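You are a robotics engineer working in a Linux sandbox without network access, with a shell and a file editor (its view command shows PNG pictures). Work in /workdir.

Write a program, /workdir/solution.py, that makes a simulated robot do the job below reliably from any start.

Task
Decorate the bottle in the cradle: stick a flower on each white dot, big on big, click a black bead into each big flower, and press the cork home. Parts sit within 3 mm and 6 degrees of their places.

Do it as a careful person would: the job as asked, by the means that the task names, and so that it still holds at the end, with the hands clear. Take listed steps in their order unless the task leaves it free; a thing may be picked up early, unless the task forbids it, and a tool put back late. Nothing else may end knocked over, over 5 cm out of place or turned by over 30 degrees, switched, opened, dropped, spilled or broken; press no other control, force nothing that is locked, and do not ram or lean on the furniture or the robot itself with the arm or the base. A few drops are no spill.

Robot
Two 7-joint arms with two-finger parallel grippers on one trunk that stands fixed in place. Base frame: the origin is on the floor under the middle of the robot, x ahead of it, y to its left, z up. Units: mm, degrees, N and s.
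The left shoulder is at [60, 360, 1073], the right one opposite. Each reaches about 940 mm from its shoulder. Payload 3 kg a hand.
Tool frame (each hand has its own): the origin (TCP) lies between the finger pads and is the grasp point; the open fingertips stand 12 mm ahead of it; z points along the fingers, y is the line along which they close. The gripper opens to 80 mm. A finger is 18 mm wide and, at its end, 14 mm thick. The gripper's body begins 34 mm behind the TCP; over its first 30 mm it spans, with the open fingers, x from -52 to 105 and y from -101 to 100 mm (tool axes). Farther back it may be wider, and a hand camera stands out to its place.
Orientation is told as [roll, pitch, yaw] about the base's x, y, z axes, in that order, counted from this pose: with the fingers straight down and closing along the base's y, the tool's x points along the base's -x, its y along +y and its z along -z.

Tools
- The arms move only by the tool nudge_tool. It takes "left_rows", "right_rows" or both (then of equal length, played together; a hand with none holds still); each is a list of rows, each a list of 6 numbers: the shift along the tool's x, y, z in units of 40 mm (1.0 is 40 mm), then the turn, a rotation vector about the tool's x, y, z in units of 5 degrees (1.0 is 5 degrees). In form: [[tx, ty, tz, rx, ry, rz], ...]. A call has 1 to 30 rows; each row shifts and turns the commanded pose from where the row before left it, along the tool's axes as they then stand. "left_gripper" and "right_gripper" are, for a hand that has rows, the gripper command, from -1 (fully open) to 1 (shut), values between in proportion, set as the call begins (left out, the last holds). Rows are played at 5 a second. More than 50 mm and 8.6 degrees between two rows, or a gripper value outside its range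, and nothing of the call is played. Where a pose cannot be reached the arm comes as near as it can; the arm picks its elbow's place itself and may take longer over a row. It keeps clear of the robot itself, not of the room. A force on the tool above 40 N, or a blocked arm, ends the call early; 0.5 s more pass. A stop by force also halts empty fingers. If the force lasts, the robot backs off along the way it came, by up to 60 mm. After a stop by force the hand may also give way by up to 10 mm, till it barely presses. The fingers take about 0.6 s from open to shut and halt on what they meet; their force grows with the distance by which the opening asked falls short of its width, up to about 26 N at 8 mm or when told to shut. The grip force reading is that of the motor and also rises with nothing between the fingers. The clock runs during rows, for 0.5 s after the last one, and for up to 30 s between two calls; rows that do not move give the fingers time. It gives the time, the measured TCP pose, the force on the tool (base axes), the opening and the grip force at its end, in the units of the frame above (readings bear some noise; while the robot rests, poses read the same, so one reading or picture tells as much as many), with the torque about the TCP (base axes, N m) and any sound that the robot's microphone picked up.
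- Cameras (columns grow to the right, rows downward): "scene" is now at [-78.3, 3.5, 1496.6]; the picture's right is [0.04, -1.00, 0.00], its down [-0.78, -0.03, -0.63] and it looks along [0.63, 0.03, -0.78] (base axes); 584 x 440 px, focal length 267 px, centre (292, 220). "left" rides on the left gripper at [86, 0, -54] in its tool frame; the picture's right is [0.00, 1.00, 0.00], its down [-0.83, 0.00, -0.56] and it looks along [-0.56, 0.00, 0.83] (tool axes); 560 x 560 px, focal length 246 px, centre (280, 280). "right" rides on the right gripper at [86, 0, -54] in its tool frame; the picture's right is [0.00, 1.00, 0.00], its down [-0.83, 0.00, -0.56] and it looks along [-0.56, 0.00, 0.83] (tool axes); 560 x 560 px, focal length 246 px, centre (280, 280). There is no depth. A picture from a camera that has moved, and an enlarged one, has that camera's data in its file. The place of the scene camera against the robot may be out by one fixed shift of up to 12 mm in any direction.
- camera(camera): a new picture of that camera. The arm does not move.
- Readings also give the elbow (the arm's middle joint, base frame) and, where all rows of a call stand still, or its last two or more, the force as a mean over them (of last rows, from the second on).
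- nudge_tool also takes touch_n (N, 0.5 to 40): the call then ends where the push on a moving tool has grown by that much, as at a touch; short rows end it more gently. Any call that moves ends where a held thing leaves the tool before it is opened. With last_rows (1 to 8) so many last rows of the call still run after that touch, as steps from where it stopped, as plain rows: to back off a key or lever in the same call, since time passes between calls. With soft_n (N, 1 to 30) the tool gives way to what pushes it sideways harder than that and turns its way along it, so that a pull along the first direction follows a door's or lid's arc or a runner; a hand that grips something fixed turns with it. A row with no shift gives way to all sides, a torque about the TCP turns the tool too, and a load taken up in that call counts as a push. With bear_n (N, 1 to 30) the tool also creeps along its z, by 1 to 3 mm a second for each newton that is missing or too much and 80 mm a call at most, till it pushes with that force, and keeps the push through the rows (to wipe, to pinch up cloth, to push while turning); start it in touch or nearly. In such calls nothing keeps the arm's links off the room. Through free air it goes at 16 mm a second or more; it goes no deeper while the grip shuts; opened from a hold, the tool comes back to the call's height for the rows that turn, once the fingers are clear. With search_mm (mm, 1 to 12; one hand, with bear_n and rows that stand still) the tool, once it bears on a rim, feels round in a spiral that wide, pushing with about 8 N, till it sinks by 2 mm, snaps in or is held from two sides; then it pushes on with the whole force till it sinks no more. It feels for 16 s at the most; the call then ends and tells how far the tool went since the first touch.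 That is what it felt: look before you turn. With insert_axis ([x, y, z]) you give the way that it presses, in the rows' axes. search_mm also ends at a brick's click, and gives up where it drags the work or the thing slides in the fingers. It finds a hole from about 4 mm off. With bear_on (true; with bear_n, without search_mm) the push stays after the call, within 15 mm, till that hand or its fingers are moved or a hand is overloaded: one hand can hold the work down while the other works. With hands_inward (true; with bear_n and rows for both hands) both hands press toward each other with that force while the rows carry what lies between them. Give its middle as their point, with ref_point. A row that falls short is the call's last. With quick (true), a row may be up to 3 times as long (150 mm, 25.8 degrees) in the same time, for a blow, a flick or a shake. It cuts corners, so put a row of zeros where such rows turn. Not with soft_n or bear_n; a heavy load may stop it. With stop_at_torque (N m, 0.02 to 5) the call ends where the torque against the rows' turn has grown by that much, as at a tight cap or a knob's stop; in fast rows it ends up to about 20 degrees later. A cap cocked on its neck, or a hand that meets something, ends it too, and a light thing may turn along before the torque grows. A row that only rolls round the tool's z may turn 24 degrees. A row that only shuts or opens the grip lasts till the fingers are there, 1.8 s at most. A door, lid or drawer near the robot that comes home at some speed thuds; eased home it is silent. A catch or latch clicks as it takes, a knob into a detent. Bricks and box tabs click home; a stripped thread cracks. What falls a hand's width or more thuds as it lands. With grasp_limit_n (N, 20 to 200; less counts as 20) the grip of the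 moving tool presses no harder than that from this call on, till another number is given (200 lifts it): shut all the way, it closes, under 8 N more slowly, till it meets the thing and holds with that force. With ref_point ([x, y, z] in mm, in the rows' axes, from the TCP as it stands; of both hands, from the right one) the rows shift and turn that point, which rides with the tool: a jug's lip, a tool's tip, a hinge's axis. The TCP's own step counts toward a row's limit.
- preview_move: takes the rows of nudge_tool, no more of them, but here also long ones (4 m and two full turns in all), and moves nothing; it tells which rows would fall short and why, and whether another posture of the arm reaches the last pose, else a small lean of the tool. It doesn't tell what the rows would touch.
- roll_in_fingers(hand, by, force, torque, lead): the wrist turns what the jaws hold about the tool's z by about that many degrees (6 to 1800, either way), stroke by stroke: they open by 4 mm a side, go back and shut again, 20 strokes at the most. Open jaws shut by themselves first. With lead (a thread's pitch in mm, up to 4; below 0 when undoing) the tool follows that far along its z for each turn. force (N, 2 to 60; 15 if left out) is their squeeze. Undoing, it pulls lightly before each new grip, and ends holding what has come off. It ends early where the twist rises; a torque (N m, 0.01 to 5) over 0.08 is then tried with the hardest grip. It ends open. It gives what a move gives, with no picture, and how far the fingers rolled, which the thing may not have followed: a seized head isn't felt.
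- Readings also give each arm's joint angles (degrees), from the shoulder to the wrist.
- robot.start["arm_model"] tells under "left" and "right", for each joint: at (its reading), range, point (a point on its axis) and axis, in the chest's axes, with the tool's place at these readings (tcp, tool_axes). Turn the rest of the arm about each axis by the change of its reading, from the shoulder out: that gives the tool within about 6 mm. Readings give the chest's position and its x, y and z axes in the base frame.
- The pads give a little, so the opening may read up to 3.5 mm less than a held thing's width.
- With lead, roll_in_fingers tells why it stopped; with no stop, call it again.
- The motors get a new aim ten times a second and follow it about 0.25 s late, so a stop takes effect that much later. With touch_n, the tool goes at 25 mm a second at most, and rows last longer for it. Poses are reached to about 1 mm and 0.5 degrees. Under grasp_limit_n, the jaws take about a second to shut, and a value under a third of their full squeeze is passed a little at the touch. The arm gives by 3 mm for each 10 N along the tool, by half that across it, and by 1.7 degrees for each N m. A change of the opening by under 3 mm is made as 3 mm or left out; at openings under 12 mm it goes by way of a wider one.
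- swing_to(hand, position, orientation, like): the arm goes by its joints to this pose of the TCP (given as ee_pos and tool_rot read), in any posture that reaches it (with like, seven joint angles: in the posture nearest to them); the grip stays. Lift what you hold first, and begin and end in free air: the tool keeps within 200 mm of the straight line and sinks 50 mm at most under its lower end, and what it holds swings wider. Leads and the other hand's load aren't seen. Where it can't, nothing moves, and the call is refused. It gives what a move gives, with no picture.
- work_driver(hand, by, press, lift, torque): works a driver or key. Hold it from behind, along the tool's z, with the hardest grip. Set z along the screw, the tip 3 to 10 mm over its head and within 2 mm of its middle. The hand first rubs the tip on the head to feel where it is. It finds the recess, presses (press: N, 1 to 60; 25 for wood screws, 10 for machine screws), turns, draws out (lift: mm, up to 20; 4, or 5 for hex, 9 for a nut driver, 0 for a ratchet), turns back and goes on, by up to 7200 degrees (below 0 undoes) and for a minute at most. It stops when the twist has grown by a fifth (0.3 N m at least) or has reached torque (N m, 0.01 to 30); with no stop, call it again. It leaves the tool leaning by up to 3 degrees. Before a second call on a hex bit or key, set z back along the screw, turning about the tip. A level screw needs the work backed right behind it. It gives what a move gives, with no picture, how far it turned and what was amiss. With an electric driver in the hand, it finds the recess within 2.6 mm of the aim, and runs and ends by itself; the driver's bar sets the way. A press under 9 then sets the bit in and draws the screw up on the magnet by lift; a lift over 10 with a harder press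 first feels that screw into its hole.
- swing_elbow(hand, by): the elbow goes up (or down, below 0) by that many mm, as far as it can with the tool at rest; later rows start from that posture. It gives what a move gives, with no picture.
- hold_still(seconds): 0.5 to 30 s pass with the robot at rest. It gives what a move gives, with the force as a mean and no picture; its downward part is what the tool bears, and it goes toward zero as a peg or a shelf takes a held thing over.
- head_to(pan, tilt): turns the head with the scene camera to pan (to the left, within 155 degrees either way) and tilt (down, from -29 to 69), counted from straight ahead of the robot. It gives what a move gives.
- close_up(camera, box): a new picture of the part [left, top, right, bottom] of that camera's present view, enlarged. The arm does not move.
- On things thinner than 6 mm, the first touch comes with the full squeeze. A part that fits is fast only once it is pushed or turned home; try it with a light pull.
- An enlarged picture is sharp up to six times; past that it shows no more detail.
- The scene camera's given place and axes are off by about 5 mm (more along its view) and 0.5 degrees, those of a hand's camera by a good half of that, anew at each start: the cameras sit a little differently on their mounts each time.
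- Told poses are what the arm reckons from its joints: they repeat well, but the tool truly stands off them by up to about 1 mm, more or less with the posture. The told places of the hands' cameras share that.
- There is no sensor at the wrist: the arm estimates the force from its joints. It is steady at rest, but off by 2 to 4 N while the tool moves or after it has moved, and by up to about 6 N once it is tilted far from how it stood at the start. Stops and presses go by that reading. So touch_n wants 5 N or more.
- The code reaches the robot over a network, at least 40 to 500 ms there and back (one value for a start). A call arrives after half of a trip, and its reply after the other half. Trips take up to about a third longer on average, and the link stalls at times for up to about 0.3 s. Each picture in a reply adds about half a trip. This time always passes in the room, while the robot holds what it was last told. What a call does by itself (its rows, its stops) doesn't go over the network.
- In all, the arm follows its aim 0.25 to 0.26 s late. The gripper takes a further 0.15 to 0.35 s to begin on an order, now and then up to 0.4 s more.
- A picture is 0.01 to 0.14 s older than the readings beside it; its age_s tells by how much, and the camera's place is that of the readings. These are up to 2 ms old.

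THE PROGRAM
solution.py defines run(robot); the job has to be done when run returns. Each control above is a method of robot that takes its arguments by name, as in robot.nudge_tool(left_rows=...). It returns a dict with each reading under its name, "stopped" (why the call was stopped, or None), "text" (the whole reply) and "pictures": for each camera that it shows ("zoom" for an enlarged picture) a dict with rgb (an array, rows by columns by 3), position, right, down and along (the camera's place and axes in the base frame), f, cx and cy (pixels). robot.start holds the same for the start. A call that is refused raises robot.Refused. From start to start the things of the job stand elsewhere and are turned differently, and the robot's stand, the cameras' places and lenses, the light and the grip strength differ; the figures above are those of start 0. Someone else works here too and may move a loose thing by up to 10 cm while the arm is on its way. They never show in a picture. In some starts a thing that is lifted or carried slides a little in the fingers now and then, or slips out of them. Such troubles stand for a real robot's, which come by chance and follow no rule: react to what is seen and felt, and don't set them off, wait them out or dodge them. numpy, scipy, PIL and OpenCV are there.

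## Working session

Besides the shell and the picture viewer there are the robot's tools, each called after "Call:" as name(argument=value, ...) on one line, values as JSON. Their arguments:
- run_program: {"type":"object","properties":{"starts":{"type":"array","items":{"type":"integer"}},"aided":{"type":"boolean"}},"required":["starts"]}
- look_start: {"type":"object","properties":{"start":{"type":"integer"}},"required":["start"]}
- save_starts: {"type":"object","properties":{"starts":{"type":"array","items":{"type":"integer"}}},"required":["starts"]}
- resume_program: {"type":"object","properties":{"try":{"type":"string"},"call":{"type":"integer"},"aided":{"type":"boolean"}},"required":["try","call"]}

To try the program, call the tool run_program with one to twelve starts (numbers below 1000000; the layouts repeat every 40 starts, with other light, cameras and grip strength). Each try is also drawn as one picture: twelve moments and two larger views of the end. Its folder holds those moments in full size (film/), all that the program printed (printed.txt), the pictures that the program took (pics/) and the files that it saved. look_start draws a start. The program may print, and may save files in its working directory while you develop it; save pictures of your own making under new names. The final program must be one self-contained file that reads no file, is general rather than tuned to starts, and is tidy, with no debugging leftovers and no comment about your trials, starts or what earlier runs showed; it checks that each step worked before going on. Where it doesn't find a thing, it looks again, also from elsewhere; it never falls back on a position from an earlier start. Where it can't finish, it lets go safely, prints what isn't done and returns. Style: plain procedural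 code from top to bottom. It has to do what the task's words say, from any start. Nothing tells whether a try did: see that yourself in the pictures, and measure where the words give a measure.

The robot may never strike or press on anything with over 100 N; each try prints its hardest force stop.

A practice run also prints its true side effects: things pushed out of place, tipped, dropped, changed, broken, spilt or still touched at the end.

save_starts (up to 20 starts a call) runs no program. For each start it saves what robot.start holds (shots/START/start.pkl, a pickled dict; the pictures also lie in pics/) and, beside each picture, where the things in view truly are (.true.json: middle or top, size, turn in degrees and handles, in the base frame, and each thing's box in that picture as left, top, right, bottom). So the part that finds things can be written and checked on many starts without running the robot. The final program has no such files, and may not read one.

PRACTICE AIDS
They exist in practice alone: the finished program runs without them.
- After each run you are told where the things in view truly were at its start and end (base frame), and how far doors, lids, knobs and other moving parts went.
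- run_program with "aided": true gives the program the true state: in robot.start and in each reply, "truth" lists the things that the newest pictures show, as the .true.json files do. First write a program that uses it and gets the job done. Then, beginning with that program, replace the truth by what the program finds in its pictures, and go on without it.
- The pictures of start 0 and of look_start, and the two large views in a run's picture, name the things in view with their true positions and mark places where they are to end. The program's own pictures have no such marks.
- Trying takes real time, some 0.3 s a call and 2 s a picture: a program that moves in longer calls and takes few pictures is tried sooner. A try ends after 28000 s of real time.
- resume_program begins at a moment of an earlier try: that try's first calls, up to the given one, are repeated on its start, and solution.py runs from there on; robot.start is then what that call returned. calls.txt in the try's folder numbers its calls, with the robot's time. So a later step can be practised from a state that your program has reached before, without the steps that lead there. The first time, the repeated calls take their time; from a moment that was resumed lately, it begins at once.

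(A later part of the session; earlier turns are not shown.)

```bash
cd /workdir; ls; wc -l src/*.py; cat mk.sh; cat src/a_head.py src/b_motion.py
```

```text
__pycache__
callof.py
dev
lib.py
mk.sh
mont.py
pics
pk.py
runs
shots
solution.py
src
src_v1
src_v2
src_v3
src_v4
src_v5
src_v6
start0
sub.py
sv.py
t1.py
t10.py
t11.py
t12.py
t13.py
t14.py
t15.py
t16.py
t17.py
t18.py
t19.py
t2.py
t20.py
t21.py
t22.py
t23.py
t24.py
t25.py
t26.py
t27.py
t3.py
t4.py
t5.py
t6.py
t7.py
t8.py
t9.py
tab.py
   70 src/a_head.py
  365 src/b_motion.py
  127 src/c_vision.py
   87 src/d_shapes.py
  201 src/e_bottle.py
  124 src/f_parts.py
  223 src/g_find.py
  189 src/h_plan.py
  232 src/i_act.py
  361 src/j_job.py
 1979 total
#!/bin/bash
cd /workdir; cat src/[a-j]_*.py dev/tools.py dev/$1.py > solution.py; python3 -m pyflakes solution.py 2>/dev/null; python3 -m py_compile solution.py
"""Decorate the bottle in the cradle: flowers on the dots, beads in the big flowers, cork home.

Units are mm, degrees, N and s. A tool pose is [x, y, z, roll, pitch, yaw] in the base frame,
with the yaw counted on past half a turn, as the wrist winds up. The bench frame has its origin
in the middle of the bottle, u from the neck to the bottom, v to the back of the table, z up.
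"""
from contextlib import suppress

import cv2
import numpy as np
from scipy.linalg import block_diag
from scipy.optimize import least_squares
from scipy.spatial.transform import Rotation

HANDS = ("left", "right")
UP = np.array([0.0, 0.0, 1.0])
STILL = [0.0] * 6
FINGERS_DOWN = np.diag([-1.0, 1.0, -1.0])
SHOULDERS = {"left": np.array([60, 360, 1073]), "right": np.array([60, -360, 1073])}
PARKED = {"left": [330, 480, 1130, 0, 0, 0], "right": [330, -480, 1130, 0, 0, 0]}

# The hand, in the tool frame.
CAMERA_PLACE = np.array([86.0, 0.0, -54.0])
CAMERA_SIGHT = np.array([-0.562, 0.0, 0.827])
PAD_NOTCHES = np.array([[8.75, 0.0, 3.4], [0.0, 0.0, -5.35]])
PAD_HALF_WIDTH = 9.0
FINGERTIP = 12.0
FINGER_THICKNESS = 14.0
# As the arm gives under a downward push, it slips away from its shoulder by this share of it.
SAG = 0.27

# The work, in the bench frame. An obstacle is a column: u from, u to, v from, v to, how far
# it reaches out beyond that, and its top.
BOTTLE_TOP = 22.0
BOARD_TOP = -22.0
TABLE_TOP = -31.0
MOUTH = -102.5
TABLE = [-2000, 2000, -2000, 2000, 0, TABLE_TOP]
BOARD = [-272, 328, -150, 90, 0, BOARD_TOP]
SHEET = [155, 305, -105, 45, 0, BOARD_TOP + 1.5]
RACK = [-242, -112, -120, -90, 0, -14]
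BOTTLE = [[-25, 73, -22, 22, 30, 15], [-25, 75, -22, 22, 24, BOTTLE_TOP],
          [-92, -55, -19, 19, 0, 19], [MOUTH, -92, -14, 14, 0, 15]]
CRADLE = [-18, 82, -65, 65, 0, -6]
END_STOP = [103, 118, -40, 40, 0, 2]
DARK_GAP = [92, 112, -42, 42, 0, 0]
GROUND = [TABLE, BOARD, SHEET, RACK, CRADLE, END_STOP] + BOTTLE
CORK_REST = [-236, -203, -16, 25, 0, -17]
CLUTTER = [[100, 460, 140, 900, 0, 135], [-400, 900, 225, 900, 0, 45], [-345, -95, 285, 900, 0, 280],
           [570, 900, 90, 900, 0, 100], [-900, -380, 120, 900, 0, 230]]
FIXTURES = GROUND + [CORK_REST] + CLUTTER
WORK_AREA = [[-310, 530, -178, 130, 0, 0], [-310, 100, 130, 190, 0, 0]]
PLAN_U, PLAN_V = np.meshgrid(np.arange(-36, 94, 0.4), np.arange(-37, 37, 0.4))

FAMILY = {"big": "flower", "small": "flower", "bead": "bead", "cork": "cork"}
NAMES = {"big": "big flower", "small": "small flower", "bead": "bead", "cork": "cork"}
# How far below its origin a part bears on its seat, and how far short of it the grip may leave it.
SHOULDER = {"big": 4.5, "small": 4.5, "bead": 3.9, "cork": 9.5}
MAY_STOP_SHORT = {"big": 0.1, "small": 0.1, "bead": 3.2, "cork": 6.0}
# Half the length and half the width of the patch where a pad touches a part.
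CONTACT = {"big": (3.3, 5), "small": (3.3, 3.2), "bead": (3.3, 1.5), "cork": (7, 4)}
SURE = 1.3

state = {}


class Trouble(Exception):
    """A step did not work out."""


# ---------------------------------------------------------------- geometry

def unit(vector):
    return vector / np.linalg.norm(vector, axis=-1, keepdims=True)


def turn(rotation_vector):
    """Rotation matrix of a rotation vector in degrees."""
    return Rotation.from_rotvec(rotation_vector, degrees=True).as_matrix()


def angle_between(a, b):
    return np.degrees(np.arccos(np.clip(unit(a) @ unit(b), -1, 1)))


def cheapest(costs, count):
    """The places of the lowest costs, leaving out the infinite ones."""
    return [k for k in np.argsort(costs)[:count] if np.isfinite(costs[k])]


def axes_of(poses):
    """Tool axes, as columns, of one pose or of a list of poses."""
    angles = np.asarray(poses, float)[..., 3:]
    return Rotation.from_euler("xyz", angles, degrees=True).as_matrix() @ FINGERS_DOWN


def angles_of(axes):
    """Roll, pitch and yaw of tool axes."""
    turned = axes @ FINGERS_DOWN
    return np.degrees(np.stack([np.arctan2(turned[..., 2, 1], turned[..., 2, 2]),
                                -np.arcsin(turned[..., 2, 0].clip(-1, 1)),
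                                np.arctan2(turned[..., 1, 0], turned[..., 0, 0])], -1))


def pose_with(point, in_tool, roll, pitch, yaw):
    """The pose with these angles that brings a point of the tool frame to a point in the room."""
    pose = np.array([0, 0, 0, roll, pitch, yaw], float)
    pose[:3] = point - axes_of(pose) @ in_tool
    return pose


def shifted(pose, shift):
    return np.asarray(pose, float) + np.r_[shift, 0, 0, 0]


def to_bench(points):
    return (points - state["bench"]["centre"]) @ state["bench"]["axes"]


def from_bench(points):
    return np.asarray(points, float) @ state["bench"]["axes"].T + state["bench"]["centre"]


def path_through(poses, step, swing):
    """Poses along straight legs, at most `step` mm and `swing` degrees apart."""
    path = [np.asarray(poses[0], float)]
    for goal in poses[1:]:
        leg = goal - path[-1]
        count = np.ceil(max(np.linalg.norm(leg[:3]) / step, np.linalg.norm(leg[3:]) / swing))
        path += list(np.linspace(path[-1], goal, int(count) + 1)[1:])


# ---------------------------------------------------------------- reach and clearance

def arm_chain(hand, joints):
    """Joint points, joint axes, TCP and tool axes for rows of joint angles."""
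    start = state["robot"].start
    model = start["arm_model"][hand]
    axes = np.tile(np.array(start["chest axes"]).T, (len(joints), 1, 1))
    origin = np.tile(start["chest position"], (len(joints), 1))
    points, lines = [], []
    for k, (point, axis) in enumerate(zip(model["point"], model["axis"])):
        points.append(axes @ point + origin)
        lines.append(axes @ axis)
        axes = axes @ turn(np.outer(joints[:, k] - model["at"][k], axis))
        origin = points[-1] - axes @ point
    tool_axes = Rotation.from_matrix(np.array(model["tool_axes"]).T).as_matrix()
    return np.stack(points, 1), np.stack(lines, 1), axes @ model["tcp"] + origin, axes @ tool_axes


def strain(hand, poses):
    """How awkward each pose is for the arm: near 0 when easy, infinite when out of reach."""
    start = state["robot"].start
    model = start["arm_model"][hand]
    low, high = np.array(model["range"]).T
    low[3] = 38
    middle, half = (low + high) / 2, (high - low) / 2
    first = np.r_[start[hand + "_ee_pos"], start[hand + "_tool_rot"]]
    joints = np.tile(model["at"], (len(poses), 1))
    for share in np.r_[np.linspace(0.05, 1, 20), np.ones(12)]:
        aim = first + share * (poses - first)
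        points, lines, tcp, axes = arm_chain(hand, joints)
        twist = Rotation.from_matrix(axes_of(aim) @ axes.transpose(0, 2, 1)).as_rotvec()
        error = np.c_[(aim[:, :3] - tcp) / 300, twist]
        slopes = np.concatenate([np.cross(lines, tcp[:, None] - points) / 300, lines], 2)
        inverse = slopes @ np.linalg.inv(slopes.transpose(0, 2, 1) @ slopes + 1e-3 * np.eye(6))
        relax = -0.25 * ((joints - middle) / half) ** 9
        error_left = error - np.einsum("njk,nj->nk", slopes, relax)
        change = np.degrees(relax + np.einsum("njk,nk->nj", inverse, error_left))
        joints = np.clip(joints + np.clip(change, -25, 25), low, high)
    slack = np.minimum(joints - low, high - joints).min(1)
    wrist = to_bench(points[:, 4])[:, None]
    fine = (np.abs(error).max(1) < 0.01) & (slack > 6) & (gap_to(wrist, FIXTURES)[:, 0] > 70)
    return np.where(fine, 12 / slack.clip(1), np.inf)


def block(xs, ys, zs, radius):
    """Balls (x, y, z, radius) on a grid."""
    return np.stack(np.meshgrid(xs, ys, zs, [radius]), -1).reshape(-1, 4)


def fingertips(opening):
    """The ends of the fingers as balls without a radius, in the tool frame."""
    across = np.outer([-1, 1], opening / 2 + np.linspace(0, FINGER_THICKNESS, 3)).ravel()
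    return block(np.linspace(-1, 1, 5) * PAD_HALF_WIDTH, across, [FINGERTIP, 4, -4], 0)


def hand_balls(opening):
    """The hand as balls in the tool frame."""
    roots = np.outer([-1, 1], opening / 2 + np.array([8, 21])).ravel()
    across = np.linspace(-96, 96, 17)
    return np.vstack([
        fingertips(opening),
        block([-6, 6], roots, [-20, -29], 8),
        block([-13, 0, 13], across, [-41], 11),
        block([-22, 22], across, [-56, -74, -92], 14),
        block([-47, -35], [-14, 0, 14], [-53, -69, -85], 13),
        block([95], [0], [-68], 26),
        block([50, 70], [0], [-80], 19),
        block([0], [0], [-135, -175, -215], 60),
        block([50], [50], [-135], 38)])


def gap_beside(points, column):
    """Level distance from points of the bench frame to a column, below 0 within it."""
    u0, u1, v0, v1, beyond, _ = column
    u = np.maximum(u0 - points[..., 0], points[..., 0] - u1)
    v = np.maximum(v0 - points[..., 1], points[..., 1] - v1)
    return np.hypot(u.clip(0), v.clip(0)) + np.maximum(u, v).clip(max=0) - beyond


def gap_to(points, columns):
    """Distance from points of the bench frame to the nearest column, below 0 inside one."""
    nearest = np.full(points.shape[:-1], np.inf)
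    for column in columns:
        beside, above = gap_beside(points, column), points[..., 2] - column[5]
        gap = np.hypot(beside.clip(0), above.clip(0)) + np.maximum(beside, above).clip(max=0)
        nearest = np.minimum(nearest, gap)
    return nearest


def ground_under(points, columns, margin=0):
    """The highest top of the columns that lie under points of the bench frame."""
    return np.max([np.where(gap_beside(points, column) <= margin, column[5], -np.inf)
                   for column in columns], 0)


def screened(points, eye):
    """Which points the bottle, its cradle or the board hide from an eye."""
    sights = unit(eye - points)[..., None, :] * np.array([3, 7, 12, 18, 25, 33, 45, 60])[:, None]
    return gap_to(to_bench(points[..., None, :] + sights), GROUND[1:]).min(-1) < -1.2


def carried(poses, points):
    """Points of the tool frame in the room, for each pose."""
    poses = np.asarray(poses)
    return points @ np.swapaxes(axes_of(poses), -1, -2) + poses[..., None, :3]


def clearance(poses, opening, columns):
    """The least gap between the hand and the columns, for each pose."""
    balls = hand_balls(opening)
    return (gap_to(to_bench(carried(poses, balls[:, :3])), columns) - balls[:, 3]).min(1)


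def fitted():
    """The parts that are in their seats."""
    return [seat["part"] for seat in state["seats"] if seat["part"]]


def obstacles(but=None):
    """The fixtures and a round column for every known part, but for the one named.

    A part that was only sighted, not measured, gets a margin.
    """
    columns = list(FIXTURES)
    for part in state["loose"] + fitted():
        if part is not but and part["sure"] > SURE:
            points, margin = to_bench(points_of(part)), 0 if "match" in part else 8
            u, v, _ = (points.min(0) + points.max(0)) / 2
            radius = np.hypot(*(points[:, :2] - [u, v]).T).max()
            columns.append([u, u, v, v, radius + margin, points[:, 2].max() + 2 * margin])
    return columns


# ---------------------------------------------------------------- moving

def note(reply, hand=None, yaw_near=0.0):
    """Keep the readings of a reply."""
    for side in HANDS:
        arm = state[side]
        pose = np.r_[reply[side + "_ee_pos"], reply[side + "_tool_rot"]]
        near = yaw_near if side == hand else arm["pose"][5]
        pose[5] += 360 * round((near - pose[5]) / 360)
        arm["pose"] = pose
        arm["joints"] = np.array(reply[side + "_joint angles"])
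        arm["opening"] = reply[side + "_opening"]
        arm["force"] = np.array(reply[side + "_wrist_force"])
    sounds = str(reply.get("heard"))
    if "snap" in sounds or "pop" in sounds:
        state["snapped"] = sounds.rfind("snap") > sounds.rfind("pop")


def rows_along(path):
    axes = axes_of(path)
    shifts = np.einsum("nji,nj->ni", axes[:-1], np.diff(path[:, :3], axis=0))
    turns = Rotation.from_matrix(axes[:-1].transpose(0, 2, 1) @ axes[1:]).as_rotvec(degrees=True)
    return np.c_[shifts / 40, turns / 5].tolist()


def play(hand, rows, yaw_near=None, opening=None, **options):
    """One call of nudge_tool. Tells why it stopped early, or None."""
    if opening is not None:
        options[hand + "_gripper"] = float(np.clip(1 - opening / 40, -1, 1))
    reply = state["robot"].nudge_tool(**{hand + "_rows": rows}, **options)
    note(reply, hand, state[hand]["pose"][5] if yaw_near is None else yaw_near)
    heard(reply)  # DEV
    return reply["stopped"]


def go(hand, poses, step=40, **options):
    """Move through the poses along straight legs. Tells why it stopped early, or None."""
    path = path_through([state[hand]["pose"]] + list(poses), step, 8)
    for first in range(0, len(path) - 1, 28):
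        piece = path[first:first + 29]
        piece[0] = state[hand]["pose"] if first == 0 else piece[0]
        rest = [STILL] * 2 if first + 29 >= len(path) else []
        stopped = play(hand, rows_along(piece) + rest, piece[:, 5].mean(), **options)
        if stopped:
            return stopped
    return None


def set_opening(hand, opening):
    play(hand, [STILL] * 4, opening=opening)


def in_reach(hand, poses):
    """Ask the robot whether it can follow these legs from where it stands."""
    path = path_through([state[hand]["pose"]] + list(poses), 150, 25)
    if len(path) > 31:
        path = path_through([state[hand]["pose"]] + list(poses), 400, 60)
    try:
        reply = state["robot"].preview_move(**{hand + "_rows": rows_along(path)})
    except state["robot"].Refused:
        return False
    WHY.append(' '.join(reply["text"].split())[:260])  # DEV
    return "every row is in reach" in reply["text"]


def route(hand, goal, opening, drawn_in):
    """Legs to a pose, as low over the obstacles as is safe, or None.

    With `drawn_in`, the hand does its turning upright and so many mm nearer to its shoulder,
    where it turns freely; a hand that holds a part stays well within the board for that.
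    """
    start, columns = state[hand]["pose"], obstacles()
    ends = clearance(np.array([start, goal]), opening, columns).min()
    for level in (-100, 20, 55, 80, 110, 150, 210, 280):
        legs = [shifted(pose, UP * max(0, from_bench(UP * level)[2] - pose[2]))
                for pose in (start, goal)]
        if drawn_in is not None:
            places = [pose[:3] + drawn_in * unit((SHOULDERS[hand] - pose[:3]) * [1, 1, 0])
                      for pose in legs]
            if state[hand]["held"]:
                places = from_bench(np.maximum(to_bench(np.array(places)), [-230, -90, -99]))
            legs[1:1] = [np.r_[place, 0, 0, pose[5]] for place, pose in zip(places, legs)]
        if clearance(path_through(legs, 12, 6), opening, columns).min() > 14:
            whole = path_through([start] + legs + [goal], 12, 6)
            if clearance(whole, opening, columns).min() > min(ends, 3) - 1:
                return legs + [goal]
    return None


def move(hand, poses, **options):
    """Move through the poses, where nothing should stop the hand."""
    stopped = go(hand, poses, **options)
    if stopped:
        raise Trouble(f"the {hand} arm was stopped: {stopped}")


def travel(hand, goal, opening=None, then=()):
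    """Go to a pose over the obstacles, if it and the poses after it can be reached."""
    arm = state[hand]
    for drawn_in in (None, 0, 90, 200, -100):
        legs = route(hand, goal, max(arm["opening"], opening or 0), drawn_in)
        WHY[:] = ['no route']  # DEV
        if legs and in_reach(hand, legs + list(then)):
            move(hand, legs, step=20 if arm["held"] else 40, opening=opening)
            if np.abs(goal - arm["pose"]).max() > 1.5:
                move(hand, [goal])
            if np.abs(goal - arm["pose"]).max() >= 3: print('    x missed', (goal - arm["pose"]).round(1))  # DEV
            return np.abs(goal - arm["pose"]).max() < 3
        print('    x', hand, drawn_in, arm["pose"].round().astype(int), goal.round().astype(int), arm["joints"].round().astype(int), WHY[-1])  # DEV
    return False


def effort(hand, poses):
    """A cost for the way from where the hand stands to each pose."""
    change = poses - state[hand]["pose"]
    return np.linalg.norm(change[:, :3], axis=1) / 600 + np.linalg.norm(change[:, 3:], axis=1) / 200


def shoulder_twist(hand):
    """How far the arm has drifted toward a posture with its shoulder turned backward."""
    return np.abs(state[hand]["joints"][[0, 2]]).max()


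def park(hand):
    """Take the hand up and back to its own side, out of the other one's way, and unwind the arm."""
    robot, arm, goal = state["robot"], state[hand], np.array(PARKED[hand], float)

    def away():
        return np.abs(goal - arm["pose"]).max() > 10

    for _ in range(3):
        if away():
            raised = shifted(arm["pose"], UP * np.clip(980 - arm["pose"][2], 0, 120))
            inward = np.r_[450, raised[1], max(raised[2], 1050), 0, 0, raised[5] / 2]
            ways = [[raised, inward, goal], [raised, goal], [inward, goal], [goal]]
            go(hand, next((way for way in ways if in_reach(hand, way)), ways[0]))
            print('   parked', hand, arm["joints"].round().astype(int))  # DEV
    if arm["pose"][2] > 1050 and (away() or shoulder_twist(hand) > 35):
        with suppress(robot.Refused):
            (say if away() or shoulder_twist(hand) > 90 else print)('swing %s %s away %s' % (hand, arm["joints"].round().astype(int), away()))  # DEV
            note(robot.swing_to(hand=hand, position=PARKED[hand][:3], orientation=PARKED[hand][3:],
                                like=list(robot.start[hand + "_joint angles"])), hand)
            print('   swung', hand, arm["joints"].round().astype(int), arm["pose"].round())  # DEV
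    if away():
        raise Trouble(f"the {hand} arm did not get out of the way")


def other_hand(hand):
    return HANDS[1 - HANDS.index(hand)]


def follow(bottle):
    """Carry the seats and the parts in them along to where the bottle now lies."""
    old, state["bottle"] = state["bottle"], bottle
    change = bottle["axes"] @ old["axes"].T
    for thing in state["seats"] + fitted():
        thing["centre"] = bottle["centre"] + change @ (thing["centre"] - old["centre"])
        thing["axes"] = change @ thing["axes"]


def make_room_for(hand):
    """Park the other hand, and go by this one's own measure of the bench."""
    park(other_hand(hand))
    state["busy"] = hand
    own = state[hand].get("bench", state["bench"])
    follow(dict(state["bottle"], centre=state["bottle"]["centre"] + own["centre"] - state["bench"]["centre"]))
    state["bench"] = own
```

```bash
cd /workdir; cat src/i_act.py src/j_job.py
```

```text
# ---------------------------------------------------------------- handling

def creep(hand, pose, touch):
    """Move slowly to a pose. Tells whether something was touched on the way."""
    stopped = go(hand, [pose], step=1.5, touch_n=touch)
    if stopped and "as much as was asked" not in stopped:
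        raise Trouble(f"the {hand} arm was stopped: {stopped}")
    return bool(stopped)


def rise(hand, height=25):
    """Lift the hand straight up."""
    move(hand, [shifted(state[hand]["pose"], UP * height)], step=12)


def let_go(hand, wider=7):
    """Open the fingers a little, leave the part where it is, and lift the hand off it."""
    arm = state[hand]
    arm["held"] = None
    set_opening(hand, arm["opening"] + wider)
    rise(hand)


def check_grip(hand):
    held = state[hand]["held"]
    if state[hand]["opening"] < 0.6 * np.ptp(np.vstack(SHAPES[held["kind"]]), axis=0).min() + 2:
        state[hand]["held"] = None
        raise Trouble(f"the {NAMES[held['kind']]} is not between the fingers")


def pick(part, plan):
    """Take a part as planned. Tells whether the hand could get there."""
    hand, pose = plan["hand"], plan["pose"]
    make_room_for(hand)
    if not travel(hand, shifted(pose, UP * 30), plan["opening"] + 8, [pose]):
        return False
    seen = fit_part(part, [close_up(hand, part["centre"], 32)], (3, 3, 0.5, 1, 1, 3))
    log('hover', seen)  # DEV
    forget(part)
    state["tried"].append((hand, pose))
    state["last seen"] = part["centre"]
    if not seen["shown"]:
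        seen = part
    elif seen["match"] < 0.55 * part["match"]:
        raise Trouble(f"the {NAMES[part['kind']]} is no longer where it was")
    pose = shifted(pose, seen["centre"] - part["centre"])
    move(hand, [shifted(pose, UP * 14)], opening=plan["opening"])
    move(hand, [shifted(pose, UP * 6)], step=4)
    if creep(hand, pose, 7) and state[hand]["pose"][2] > pose[2] + 2:
        raise Trouble(f"the fingers did not get round the {NAMES[part['kind']]}")
    held = in_hand(seen, state[hand]["pose"])
    print('   at grip', (state[hand]["pose"] - pose).round(1))  # DEV
    play(hand, [STILL] * 6, opening=0)
    state[hand]["held"] = dict(held, centre=held["centre"] * [1, 0, 1])
    check_grip(hand)
    rise(hand)
    check_grip(hand)
    return True


def lay_down(hand):
    """Lay the held part on a free spot of the board."""
    make_room_for(hand)
    held = state[hand]["held"]
    poses, costs = layings(hand, held)
    for k in cheapest(costs, 12):
        if travel(hand, shifted(poses[k], UP * 20), then=[poses[k]]):
            check_grip(hand)
            move(hand, [shifted(poses[k], UP * 6)], step=5)
            creep(hand, poses[k], 6)
            laid = in_room(held, state[hand]["pose"])
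            state["last seen"] = laid["centre"]
            let_go(hand)
            state["loose"].append({"kind": held["kind"], "centre": laid["centre"], "axes": laid["axes"], "sure": 2})
            return state["loose"][-1]
    raise Trouble(f"there is no way to lay the {NAMES[held['kind']]} down")


def lay_anew(part):
    """Pick a part up anyhow and lay it on a free spot. Gives it there, or None."""
    for plan in plans(part, None)[:8]:
        log('stage', part, plan)  # DEV
        if pick(part, plan):
            return lay_down(plan["hand"])
    return None


def fetch(seat, stands=()):
    """Get a part into a grip from which it fits a seat, or else a stand. Gives hand and place.

    A part that sits badly in the seat is taken up again. Where there is no such grip, the part
    is laid down anew, or else what lies in the way.
    """
    kind, near, stray = seat["kind"], seat["centre"], seat["part"]
    seat["part"] = None
    state["loose"] += [stray] if stray else []
    for _ in range(6):
        part, stray = stray or find(kind, near), None
        neighbours = neighbours_of(part)
        for place in [seat, *stands]:
            for plan in plans(part, place)[:6]:
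                log('plan' if place is seat else 'via', part, plan)  # DEV
                if pick(part, plan):
                    return plan["hand"], place
        laid = lay_anew(part)
        if not laid and not any(lay_anew(other) for other in neighbours):
            state["passed over"].append(part)
            raise Trouble(f"the {NAMES[kind]} cannot be gripped where it lies")
        near = (laid or part)["centre"]
    raise Trouble(f"the {NAMES[kind]} would not lie well for a grip")


def held_as_seen(held, view):
    """How a view shows the held part to sit between the pads, which keep it square to them."""
    tool, closing = axes_of(view["pose"]), np.array([0, 1, 0])
    pointing = unit(held["axes"][:, 2] * [1, 0, 1])
    square = Rotation.align_vectors([pointing], [held["axes"][:, 2]])[0].as_matrix() @ held["axes"]
    sight = unit(held["centre"] * [1, 0, 1] - CAMERA_PLACE)
    axes = block_diag(*[tool @ np.c_[np.cross(closing, line), closing, line] for line in (sight, pointing)])
    spins = [0] if held["kind"] in HEADS else [0, -20, 20]
    fits = []
    for slide, tip, spin, _ in block([0, -2.5, 2.5], [0, -15, 15], spins, 0):
        guess = dict(held, centre=held["centre"] + slide * np.cross(closing, sight), gripped=True,
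                     axes=turn(closing * tip) @ turn(pointing * spin) @ square)
        fits.append(fit_part(in_room(guess, view["pose"]), [view], (2, 0.3, 0.08, 0.3, 3, 10), axes,
                             (2, 1.6, 1.2, 0.8, 0.6)))
    best = max(fits, key=lambda fit: fit["match"] - 0.004 * angle_between(fit["axes"][:, 2], tool @ pointing))
    return dict(best, gripped=False)


def look_at_held(hand):
    """Measure again how the held part sits between the pads."""
    arm = state[hand]
    check_grip(hand)
    held = arm["held"]
    view = close_up(hand, in_room(held, arm["pose"])["centre"], 4 + 0.8 * np.ptp(points_of(held), axis=0).max())
    dump('held', view, held=held)  # DEV
    seen = held_as_seen(held, view)
    log('held', seen, was=held, now=in_hand(seen, arm["pose"]))  # DEV
    if seen["match"] < 0.3:
        raise Trouble(f"the {NAMES[held['kind']]} does not sit well in the fingers")
    arm["held"] = in_hand(seen, arm["pose"])


def seated(hand, seat, like):
    """The pose, nearest in its angles to a given one, that has the held part in its seat."""
    held, outward = state[hand]["held"], seat["axes"][:, 2]
    pointing = unit(held["axes"][:, 2] * [1, 0, 1])
    tool = axes_of(like)
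    tool = Rotation.align_vectors([outward], [tool @ pointing])[0].as_matrix() @ tool
    angles = angles_of(tool)
    angles[2] += 360 * round((like[5] - angles[2]) / 360)
    height = SHOULDER[held["kind"]] + shortfall(held["kind"], held["centre"], pointing)
    return pose_with(seat["centre"] + outward * height, held["centre"], *angles)


def bring(hand, seat):
    """Carry the held part to where the camera sees it and its seat. Gives the seated pose."""
    poses, costs = seatings(hand, state[hand]["held"], seat, slack=2)
    outward = seat["axes"][:, 2]
    for k in cheapest(costs, 15):
        if travel(hand, lookouts(poses[[k]], outward)[0], then=[shifted(poses[k], outward * 22), poses[k]]):
            look_at_held(hand)
            return poses[k]
    raise Trouble(f"the {hand} hand cannot bring the {NAMES[seat['kind']]} to its place")


def lead_for(hand, direction):
    """The way to send the hand so that its arm, giving as it does, pushes in a direction."""
    return direction - SAG * direction[2] * unit((SHOULDERS[hand] - state[hand]["pose"][:3]) * [1, 1, 0])


def bear(hand, direction, force, travel_limit):
    """Move along a line, step by step, till the hand pushes with a force or something snaps.

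    The hand gives way to side forces. Tells by how much the arm then falls short of its aim.
    """
    arm = state[hand]
    axes, start, snapped = axes_of(arm["pose"]), arm["pose"][:3], state["snapped"]
    aim = start
    for _ in range(25):
        felt = arm["force"] - arm["idle force"]
        missing = force + felt @ direction
        print('     push %.1f' % ((arm["pose"][:3] - start) @ direction), arm["pose"][:3].round(1), felt.round(1), state['snapped'])  # DEV
        if abs(missing) < 2 or abs((arm["pose"][:3] - start) @ direction) > travel_limit:
            break
        sideways = felt - direction * (felt @ direction)
        step = lead_for(hand, direction) * np.clip(missing / 2.8, -4, 3) + np.clip(sideways / 12, -0.6, 0.6)
        aim = aim + step
        if play(hand, [[*(step @ axes / 80), 0, 0, 0]] * 2 + [STILL] * 2):
            return np.zeros(3)
        if state["snapped"] != snapped:
            break
    return aim - arm["pose"][:3]


def press(hand, point, direction, force, seconds, but, slope=0):
    """Press on a point with the shut fingertips, which dip toward the side of the slope.

    Gives how far past the point they came, or None if the hand cannot get there.
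    """
    arm = state[hand]
    for pose, tip in touchings(hand, point, unit(direction - slope), obstacles(but)):
        if travel(hand, shifted(pose, -14 * direction), 0, [pose]):
            push = unit(direction + slope / 2)
            lead = lead_for(hand, push)
            move(hand, [shifted(pose, -9 * lead), shifted(pose, -4 * lead)], step=3)
            arm["idle force"] = arm["force"]
            print('   press pose', pose.round(1))  # DEV
            give = bear(hand, push, force, 22)
            note(state["robot"].hold_still(seconds=seconds))
            reached = arm["pose"][:3]
            print('   give', give.round(1), 'reached', reached.round(1), (arm["force"] - arm["idle force"]).round(1))  # DEV
            # Easing off just as the arm has given keeps the fingertips from dragging the part.
            eased = shifted(arm["pose"], -give)
            move(hand, [eased, shifted(eased, -9 * lead)], step=3)
            move(hand, [shifted(pose, -14 * direction)], step=8)
            return (reached + axes_of(pose) @ tip - point) @ direction
    return None


def brace(hand):
    """Stand the shut fingers just behind the end stop of the cradle, so the board cannot slide."""
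    along = state["bench"]["axes"][:, 0]
    for pose, _ in touchings(hand, from_bench([END_STOP[1] + 2, 0, -10]), -along, obstacles()):
        if travel(hand, shifted(pose, 8 * along), 0, [pose]):
            print('   brace', pose.round())  # DEV
            creep(hand, pose, 6)
            return
    raise Trouble(f"the {hand} hand cannot reach the end stop of the cradle")


# ---------------------------------------------------------------- the steps of the job

def inward_of(seat):
    """The level way from a seat to the bottle's middle line; nothing for a seat near that line."""
    across = state["bottle"]["axes"][:, 1]
    aside = (seat["centre"] - state["bottle"]["centre"]) @ across
    return -across * np.sign(aside) * (abs(aside) > 15)


def dot_in(view, seat):
    """The middle of a seat's dot as a view shows it."""
    dot, radius, seen = find_circle(view, smooth_colours(view)[0], seat["centre"], seat["radius"], 4, on_paint)
    print('   dot', (dot - seat["centre"]).round(1), round(radius, 1), round(seen, 2))  # DEV
    if seen < 0.75 or abs(radius - seat["radius"]) > 1:
        raise Trouble("the dot is not where it was")
    return np.r_[dot[:2], seat["centre"][2]]


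def astray(seat):
    """Whether a flower lies so far off its dot that it has to be taken up again."""
    return FAMILY[seat["kind"]] == "flower" and gap_between(seat["part"], seat) > 2.2


def set_flower(seat):
    """Lay a flower on its dot, a hair toward the flat of the bottle."""
    hand, _ = fetch(seat)
    arm = state[hand]
    pose = bring(hand, seat)
    dot = dot_in(close_up(hand, seat["centre"], 20), seat)
    place = dot + 0.7 * inward_of(seat)
    pose = seated(hand, dict(seat, centre=place), pose)
    aim = place + UP * SHOULDER[seat["kind"]]
    for lift in (8, 8, 0):
        move(hand, [shifted(pose, UP * 20), shifted(pose, UP * 9)], step=8)
        move(hand, [shifted(pose, UP * 4)], step=3)
        creep(hand, shifted(pose, -4 * UP), 6)
        check_grip(hand)
        if arm["pose"][2] > pose[2] + 3:
            raise Trouble("the flower did not get down to its dot")
        flower = in_room(arm["held"], arm["pose"])
        flower["centre"][2] = aim[2]
        view = close_up(hand, aim, 20)
        dump('contact', view, part=flower, aim=aim)  # DEV
        flower = fit_part(flower, [view], (2, 2, 0.1, 1, 1, 5))
        miss = (flower["centre"] - aim) * [1, 1, 0]
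        log('contact', flower, off=(arm["pose"] - pose).round(1), miss=miss.round(1))  # DEV
        if flower["match"] < 0.35:
            raise Trouble("the flower does not lie flat on its dot")
        if np.linalg.norm(miss) < 1 or not lift:
            break
        pose = shifted(pose, (arm["pose"][:3] - pose[:3]) * [1, 1, 0] - miss)
        rise(hand, lift)
    let_go(hand)
    state["last seen"] = aim
    flower = fit_part(flower, [close_up(hand, aim, 22)], (3, 3, 0.1, 1, 1, 10))
    log('released', flower, miss=(flower["centre"] - aim).round(1))  # DEV
    if flower["match"] > 0.45:
        seat.update(part=dict(flower, centre=flower["centre"] + seat["centre"] - dot), lie=None)
        if bead_in(seat):
            bead_in(seat)["centre"][:2] = seat["part"]["centre"][:2]
    if not seat["part"] or astray(seat):
        raise Trouble("the flower did not stay on the middle of its dot")


def stand_bead(hand, seat):
    """Stand the held bead in the hole of a big flower."""
    arm = state[hand]
    for _ in range(3):
        pose = bring(hand, seat)
        view = close_up(hand, seat["centre"], 20)
        flower = fit_part(seat["under"]["part"], [view], (3, 3, 0.1, 0.5, 0.5, 5))
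        top = flower["centre"] + UP * SHOULDER["big"]
        hole, radius, seen = find_circle(view, -smooth_colours(view)[1], top, 2.8, 1.2)
        log('hole', flower, off=(hole - top).round(2), r=round(radius, 2), seen=seen)  # DEV
        if seen < 0.6 or abs(radius - 2.8) > 0.7:
            raise Trouble("the hole of the flower is not where it was")
        pose = seated(hand, dict(seat, centre=hole), pose)
        move(hand, [shifted(pose, UP * 22), shifted(pose, UP * 13)], step=8)
        move(hand, [shifted(pose, UP * 7)], step=3)
        creep(hand, pose, 6)
        check_grip(hand)
        bead = in_room(arm["held"], arm["pose"])
        height = bead["centre"][2] - SHOULDER["bead"] - hole[2]
        print('   in', (arm["pose"] - pose).round(1), pose.round(), 'height %.1f' % height)  # DEV
        dump('beadin', close_up(hand, hole, 20), held=arm["held"], hole=hole); truth('bead', hole)  # DEV
        if height < 4.2 or state["snapped"]:
            let_go(hand)
            middle = seat["under"]["part"]["centre"] + UP * (SHOULDER["big"] + SHOULDER["bead"] + 1)
            seat.update(part=dict(bead, centre=middle, axes=np.eye(3), sunk=True), home=state["snapped"])
            return
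        rise(hand, 15)
    raise Trouble("the stem of the bead did not find the hole")


def set_bead(seat):
    """Get a bead into the hole of a big flower.

    Where no grip on a lying bead gets there, the bead is first stood in another flower and then
    taken from above.
    """
    free = [other for other in state["seats"]
            if "under" in other and other["under"]["home"] and not other["part"]]
    for other in free:
        other["centre"] = top_of(other["under"]["part"])
    hand, place = fetch(seat, [other for other in free if other is not seat])
    stand_bead(hand, place)
    if place is not seat and not place["home"]:
        seat["part"], place["part"] = place["part"], None
        stand_bead(*fetch(seat))


def set_cork(seat):
    """Put the cork into the neck and push it in, while the other hand backs the cradle."""
    hand, _ = fetch(seat)
    arm, outward = state[hand], seat["axes"][:, 2]
    pose = bring(hand, seat)
    brace(other_hand(hand))
    look_at_held(hand)
    pose = seated(hand, seat, pose)
    move(hand, [shifted(pose, outward * 24), shifted(pose, outward * 19)], step=3)
    arm["idle force"] = arm["force"]
    creep(hand, shifted(pose, outward * 7), 10)
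    print('   in', ((arm["pose"] - pose)[:3] @ state["bench"]["axes"]).round(1), arm["force"])  # DEV
    if (arm["pose"] - pose)[:3] @ outward > 11:
        move(hand, [shifted(pose, outward * 24)], step=5)
        raise Trouble("the cork did not find the neck")
    bear(hand, -outward, 30, 30)
    bear(hand, -outward, 11, 15)
    cork = in_room(arm["held"], arm["pose"])
    seat["part"] = dict(cork, centre=seat["centre"] + outward * SHOULDER["cork"], sunk=True)
    let_go(hand, 14)
    seat["home"] = state["snapped"]


def bead_in(seat):
    return next((other["part"] for other in state["seats"] if other.get("under") is seat), None)


def press_flower(hand, seat):
    """Press a flower onto its dot. At the rounded edge of the bottle, press on its inner side."""
    part, inward = bead_in(seat) or seat["part"], inward_of(seat)
    point = top_of(part) + 3.5 * inward * (part is seat["part"])
    depth = press(hand, point, -UP, 20, 3, part, 0.13 * inward)
    if depth is None:
        return False
    print('   pressed %.1f' % depth)  # DEV
    seat["home"] = abs(depth) < 4
    return True


def press_home(hand, seat):
    """Press a bead or the cork till it snaps in, or has shown that it goes no deeper."""
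    part, outward = dict(seat["part"], axes=seat["axes"]), seat["axes"][:, 2]
    if part["kind"] == "cork":
        brace(other_hand(hand))
    seat["presses"] += 1
    force = 30 if seat["presses"] < 2 else 34
    depth = press(hand, top_of(part), -outward, force, 0.5, seat["part"], 0.1 * inward_of(seat))
    if depth is None:
        return False
    print('   pressed %.1f' % depth, state["snapped"])  # DEV
    seat["home"] = state["snapped"] or (seat["presses"] > 2 and depth > -1.5)
    if seat["home"] and "under" in seat:
        # The snap may shake the flower loose, so that is pressed on once more.
        seat["under"].update(home=False, tries=0)
    return True


def with_either_hand(step, seat):
    """Do a step with the hand that is at work or, where that cannot reach, with the other."""
    for hand in sorted(seat["hands"], key=lambda side: side != state["busy"]):
        make_room_for(hand)
        if step(hand, seat):
            return
    raise Trouble(f"no hand can reach the {NAMES[seat['kind']]} in its place")


# ---------------------------------------------------------------- the job

def look_down():
    """A view of the bottle from above, and the bottle as its outline shows it."""
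    hands = sorted(state["hands"], key=lambda side: side != state["busy"])
    for _ in range(2):
        middle = state["bottle"]["centre"]
        if any(face(hand, middle + UP * BOTTLE_TOP, 230) for hand in hands):
            view = close_up(state["busy"], middle, 150)
            fits = [fit_shape(state["bottle"], [outline_of(view, patch)], (50, 50, 0.01))
                    for patch in blue_patches(view, 3000)[:2]]
            bottle = min(fits, key=lambda fit: fit["misfit"], default=None)
            if bottle and bottle["misfit"] < 2:
                return view, bottle
        park(state["busy"])
        rough = find_bottle()
        follow(dict(rough, centre=np.r_[rough["centre"][:2], middle[2]]))
    raise Trouble("the bottle was lost from sight")


def check_seat(seat, view):
    """See whether a seat's part is still there and as it should be. What has slid is not stuck."""
    hand, doubt = state["busy"], (3, 3, 0.1, 0.5, 0.5, 5)
    part = fit_part(seat["part"], [view], doubt)
    if part["match"] < 0.4 and face(hand, seat["centre"], 165):
        say('closer %s %.2f' % (seat["kind"], part["match"]))  # DEV
        part = fit_part(seat["part"], [close_up(hand, seat["centre"], 30)], doubt)
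    seat["part"] = part
    lie = ((part["centre"] - seat["centre"]) @ state["bottle"]["axes"])[:2]
    log(' seat', part, off=lie.round(1))  # DEV
    if part["match"] < 0.3:
        print(f"a {NAMES[seat['kind']]} has left its place")
        say('gone %s %.2f' % (seat["kind"], part["match"]))  # DEV
        seat.update(part=None, home=False)
        look_over(hand, seat["centre"], 125, 280)
    elif seat["kind"] == "cork":
        seat["home"] &= -lie[0] < SHOULDER["cork"] + 0.5
    elif seat["kind"] != "bead":
        slid = seat["lie"] is not None and np.linalg.norm(lie - seat["lie"]) > 0.7
        if slid or astray(seat): say('%s %s %s by %s home %d after %s' % ('off' if astray(seat) else 'slid', seat["kind"], lie.round(1), seat["lie"] is not None and (lie - seat["lie"]).round(1), seat["home"], 'own' if state["now"] is seat else state["now"]["kind"]))  # DEV
        seat.update(lie=lie, home=seat["home"] and not slid and not astray(seat))


def check_work():
    """Look at the bottle from above: where it lies now, and which parts are in place."""
    view, bottle = look_down()
    follow(bottle)
    follow(by_its_paint(bottle, view))
    bottle = state["bottle"]
    dump('check', view, bottle=bottle, seats=state["seats"])  # DEV
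    print('  check p%d' % NP[0], to_bench(bottle["centre"]).round(1), 'yaw %.1f misfit %.2f paint %.2f' % (np.degrees(np.arctan2(*(state["bench"]["axes"].T @ bottle["axes"])[1::-1, 0])), bottle["misfit"], bottle["match"]), state["busy"], state[state["busy"]]["joints"].round().astype(int)); truth('bottle', bottle["centre"])  # DEV
    turned = angle_between(bottle["axes"][:, 0], state["bench"]["axes"][:, 0]) > 5
    if turned or gap_between(bottle, state["bench"]) > 4:
        shift = (bottle["centre"] - state["bench"]["centre"]) * [1, 1, 0]
        axes = (bottle if turned else state["bench"])["axes"]
        for hand in state["hands"]:
            state[hand]["bench"] = dict(bottle, centre=state[hand]["bench"]["centre"] + shift, axes=axes)
        state["bench"] = state[state["busy"]]["bench"]
    for seat in state["seats"]:
        if seat["part"] and seat.get("under", seat)["part"]:
            check_seat(seat, view)


def attempt(step, *things):
    """Do a step. Tells whether it worked out, and prints what went wrong if not."""
    try:
        step(*things)
    except (Trouble, state["robot"].Refused, ValueError, cv2.error) as trouble:
        print(trouble)
        say('! %s: %s' % (step.__name__, str(trouble)[:90])); isinstance(trouble, Trouble) or __import__('traceback').print_exc(file=open('out.txt', 'a'))  # DEV
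        return False
    return True


def put_aside(hand):
    check_grip(hand)
    rise(hand)
    lay_down(hand)


def free_hand(hand):
    """Lay down what a hand still holds, and lift it off the work."""
    arm = state[hand]
    if arm["held"]:
        attempt(put_aside, hand)
    if arm["held"]:
        creep(hand, shifted(arm["pose"], -UP * 150), 6)
        state["last seen"] = arm["pose"][:3]
        let_go(hand)
    elif to_bench(arm["pose"][:3])[2] < 60:
        go(hand, [shifted(arm["pose"], UP * 30)], step=10)


def free_hands():
    for hand in sorted(HANDS, key=lambda side: bool(state[side]["held"])):
        attempt(free_hand, hand)


def list_seats():
    """The places that take a part, in the order of the job; the flowers from the neck on."""
    hands = state["hands"]
    dots = max((state[hand]["dots"] for hand in hands), key=len)
    flowers = [{"kind": "big" if dot["radius"] > 8.5 else "small", "radius": dot["radius"], "hands": hands,
                "centre": np.r_[dot["centre"][:2], from_bench(UP * BOTTLE_TOP)[2]], "axes": np.eye(3)}
               for dot in sorted(dots, key=lambda dot: to_bench(dot["centre"])[0])]
    beads = [{"kind": "bead", "under": seat, "hands": hands, "axes": np.eye(3),
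              "centre": seat["centre"] + UP * 2 * SHOULDER["big"]} for seat in flowers if seat["kind"] == "big"]
    beads.sort(key=lambda seat: -to_bench(seat["centre"])[1])
    cork = {"kind": "cork", "hands": [nearest_hand(from_bench([MOUTH - 300, 0, 0]))],
            "centre": from_bench([MOUTH, 0, 0]), "axes": state["bench"]["axes"] @ turn([0, -90, 0])}
    seats = flowers + beads + [cork]
    for seat in seats:
        seat.update(part=None, home=False, lie=None, tries=0, presses=0, tried=[])
    return seats


def prepare():
    """Find the bottle, calibrate the hands' cameras on it, note its paint, look over the bench."""
    for hand in HANDS:
        park(hand)
    state["bench"] = state["bottle"] = find_bottle()
    state["hands"] = [hand for hand in HANDS if calibrate(hand) or calibrate(hand)]
    if not state["hands"]:
        raise Trouble("the bottle could not be measured")
    state["seats"] = list_seats()
    view, bottle = look_down()
    follow(bottle)
    state["paint"] = paint_plan(view, bottle)[0]
    for seat in state["seats"]:
        if FAMILY[seat["kind"]] == "flower":
            seat["centre"] = dot_in(view, seat)
    survey([-40], 150, 330)
    print('loose', [(p['kind'], to_bench(p['centre'])[:2].round().tolist()) for p in state['loose'] if p['sure'] > SURE])  # DEV


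def next_seat():
    for seat in state["seats"]:
        if not seat["home"] and seat["tries"] < 12 and seat.get("under", {"home": True})["home"]:
            return seat
    return None


def fill(seat):
    """The next step for a seat: put a part into it, or press the part that is in it."""
    print('SEAT', seat['kind'], to_bench(seat['centre']).round(), 'try', seat['tries'], 't', round(time.time() - T0))  # DEV
    family = FAMILY[seat["kind"]]
    seat["tries"] += 1
    state["now"] = seat  # DEV
    state.update({"tried": seat["tried"], "snapped": False, "last seen": None})
    if not seat["part"] or astray(seat):
        seat["presses"] = 0
        {"flower": set_flower, "bead": set_bead, "cork": set_cork}[family](seat)
    else:
        with_either_hand(press_flower if family == "flower" else press_home, seat)


def run(robot):
    state.clear()
    state.update({"robot": robot, "loose": [], "passed over": [], "seats": [], "snapped": False})
    for hand in HANDS:
        state[hand] = {"pose": np.zeros(6), "mount": np.zeros(9), "held": None}
    note(robot.start)

    ready = attempt(prepare) or attempt(prepare)
    while ready and (seat := next_seat()):
        worked = attempt(fill, seat)
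        free_hands()
        if not worked or shoulder_twist(state["busy"]) > 100:
            attempt(park, state["busy"])
        attempt(check_work)
        if not worked and state["last seen"] is not None:
            attempt(look_over, nearest_hand(state["last seen"]), state["last seen"], 125, 280)
    for hand in HANDS:
        attempt(park, hand)

    undone = [NAMES[seat["kind"]] for seat in state["seats"] if not seat["home"]]
    if not ready:
        print("Not done: nothing was put on the bottle.")
    elif undone:
        print("Not done: " + ", ".join(undone) + ".")
    else:
        print("Done: every part is in its place.")
```

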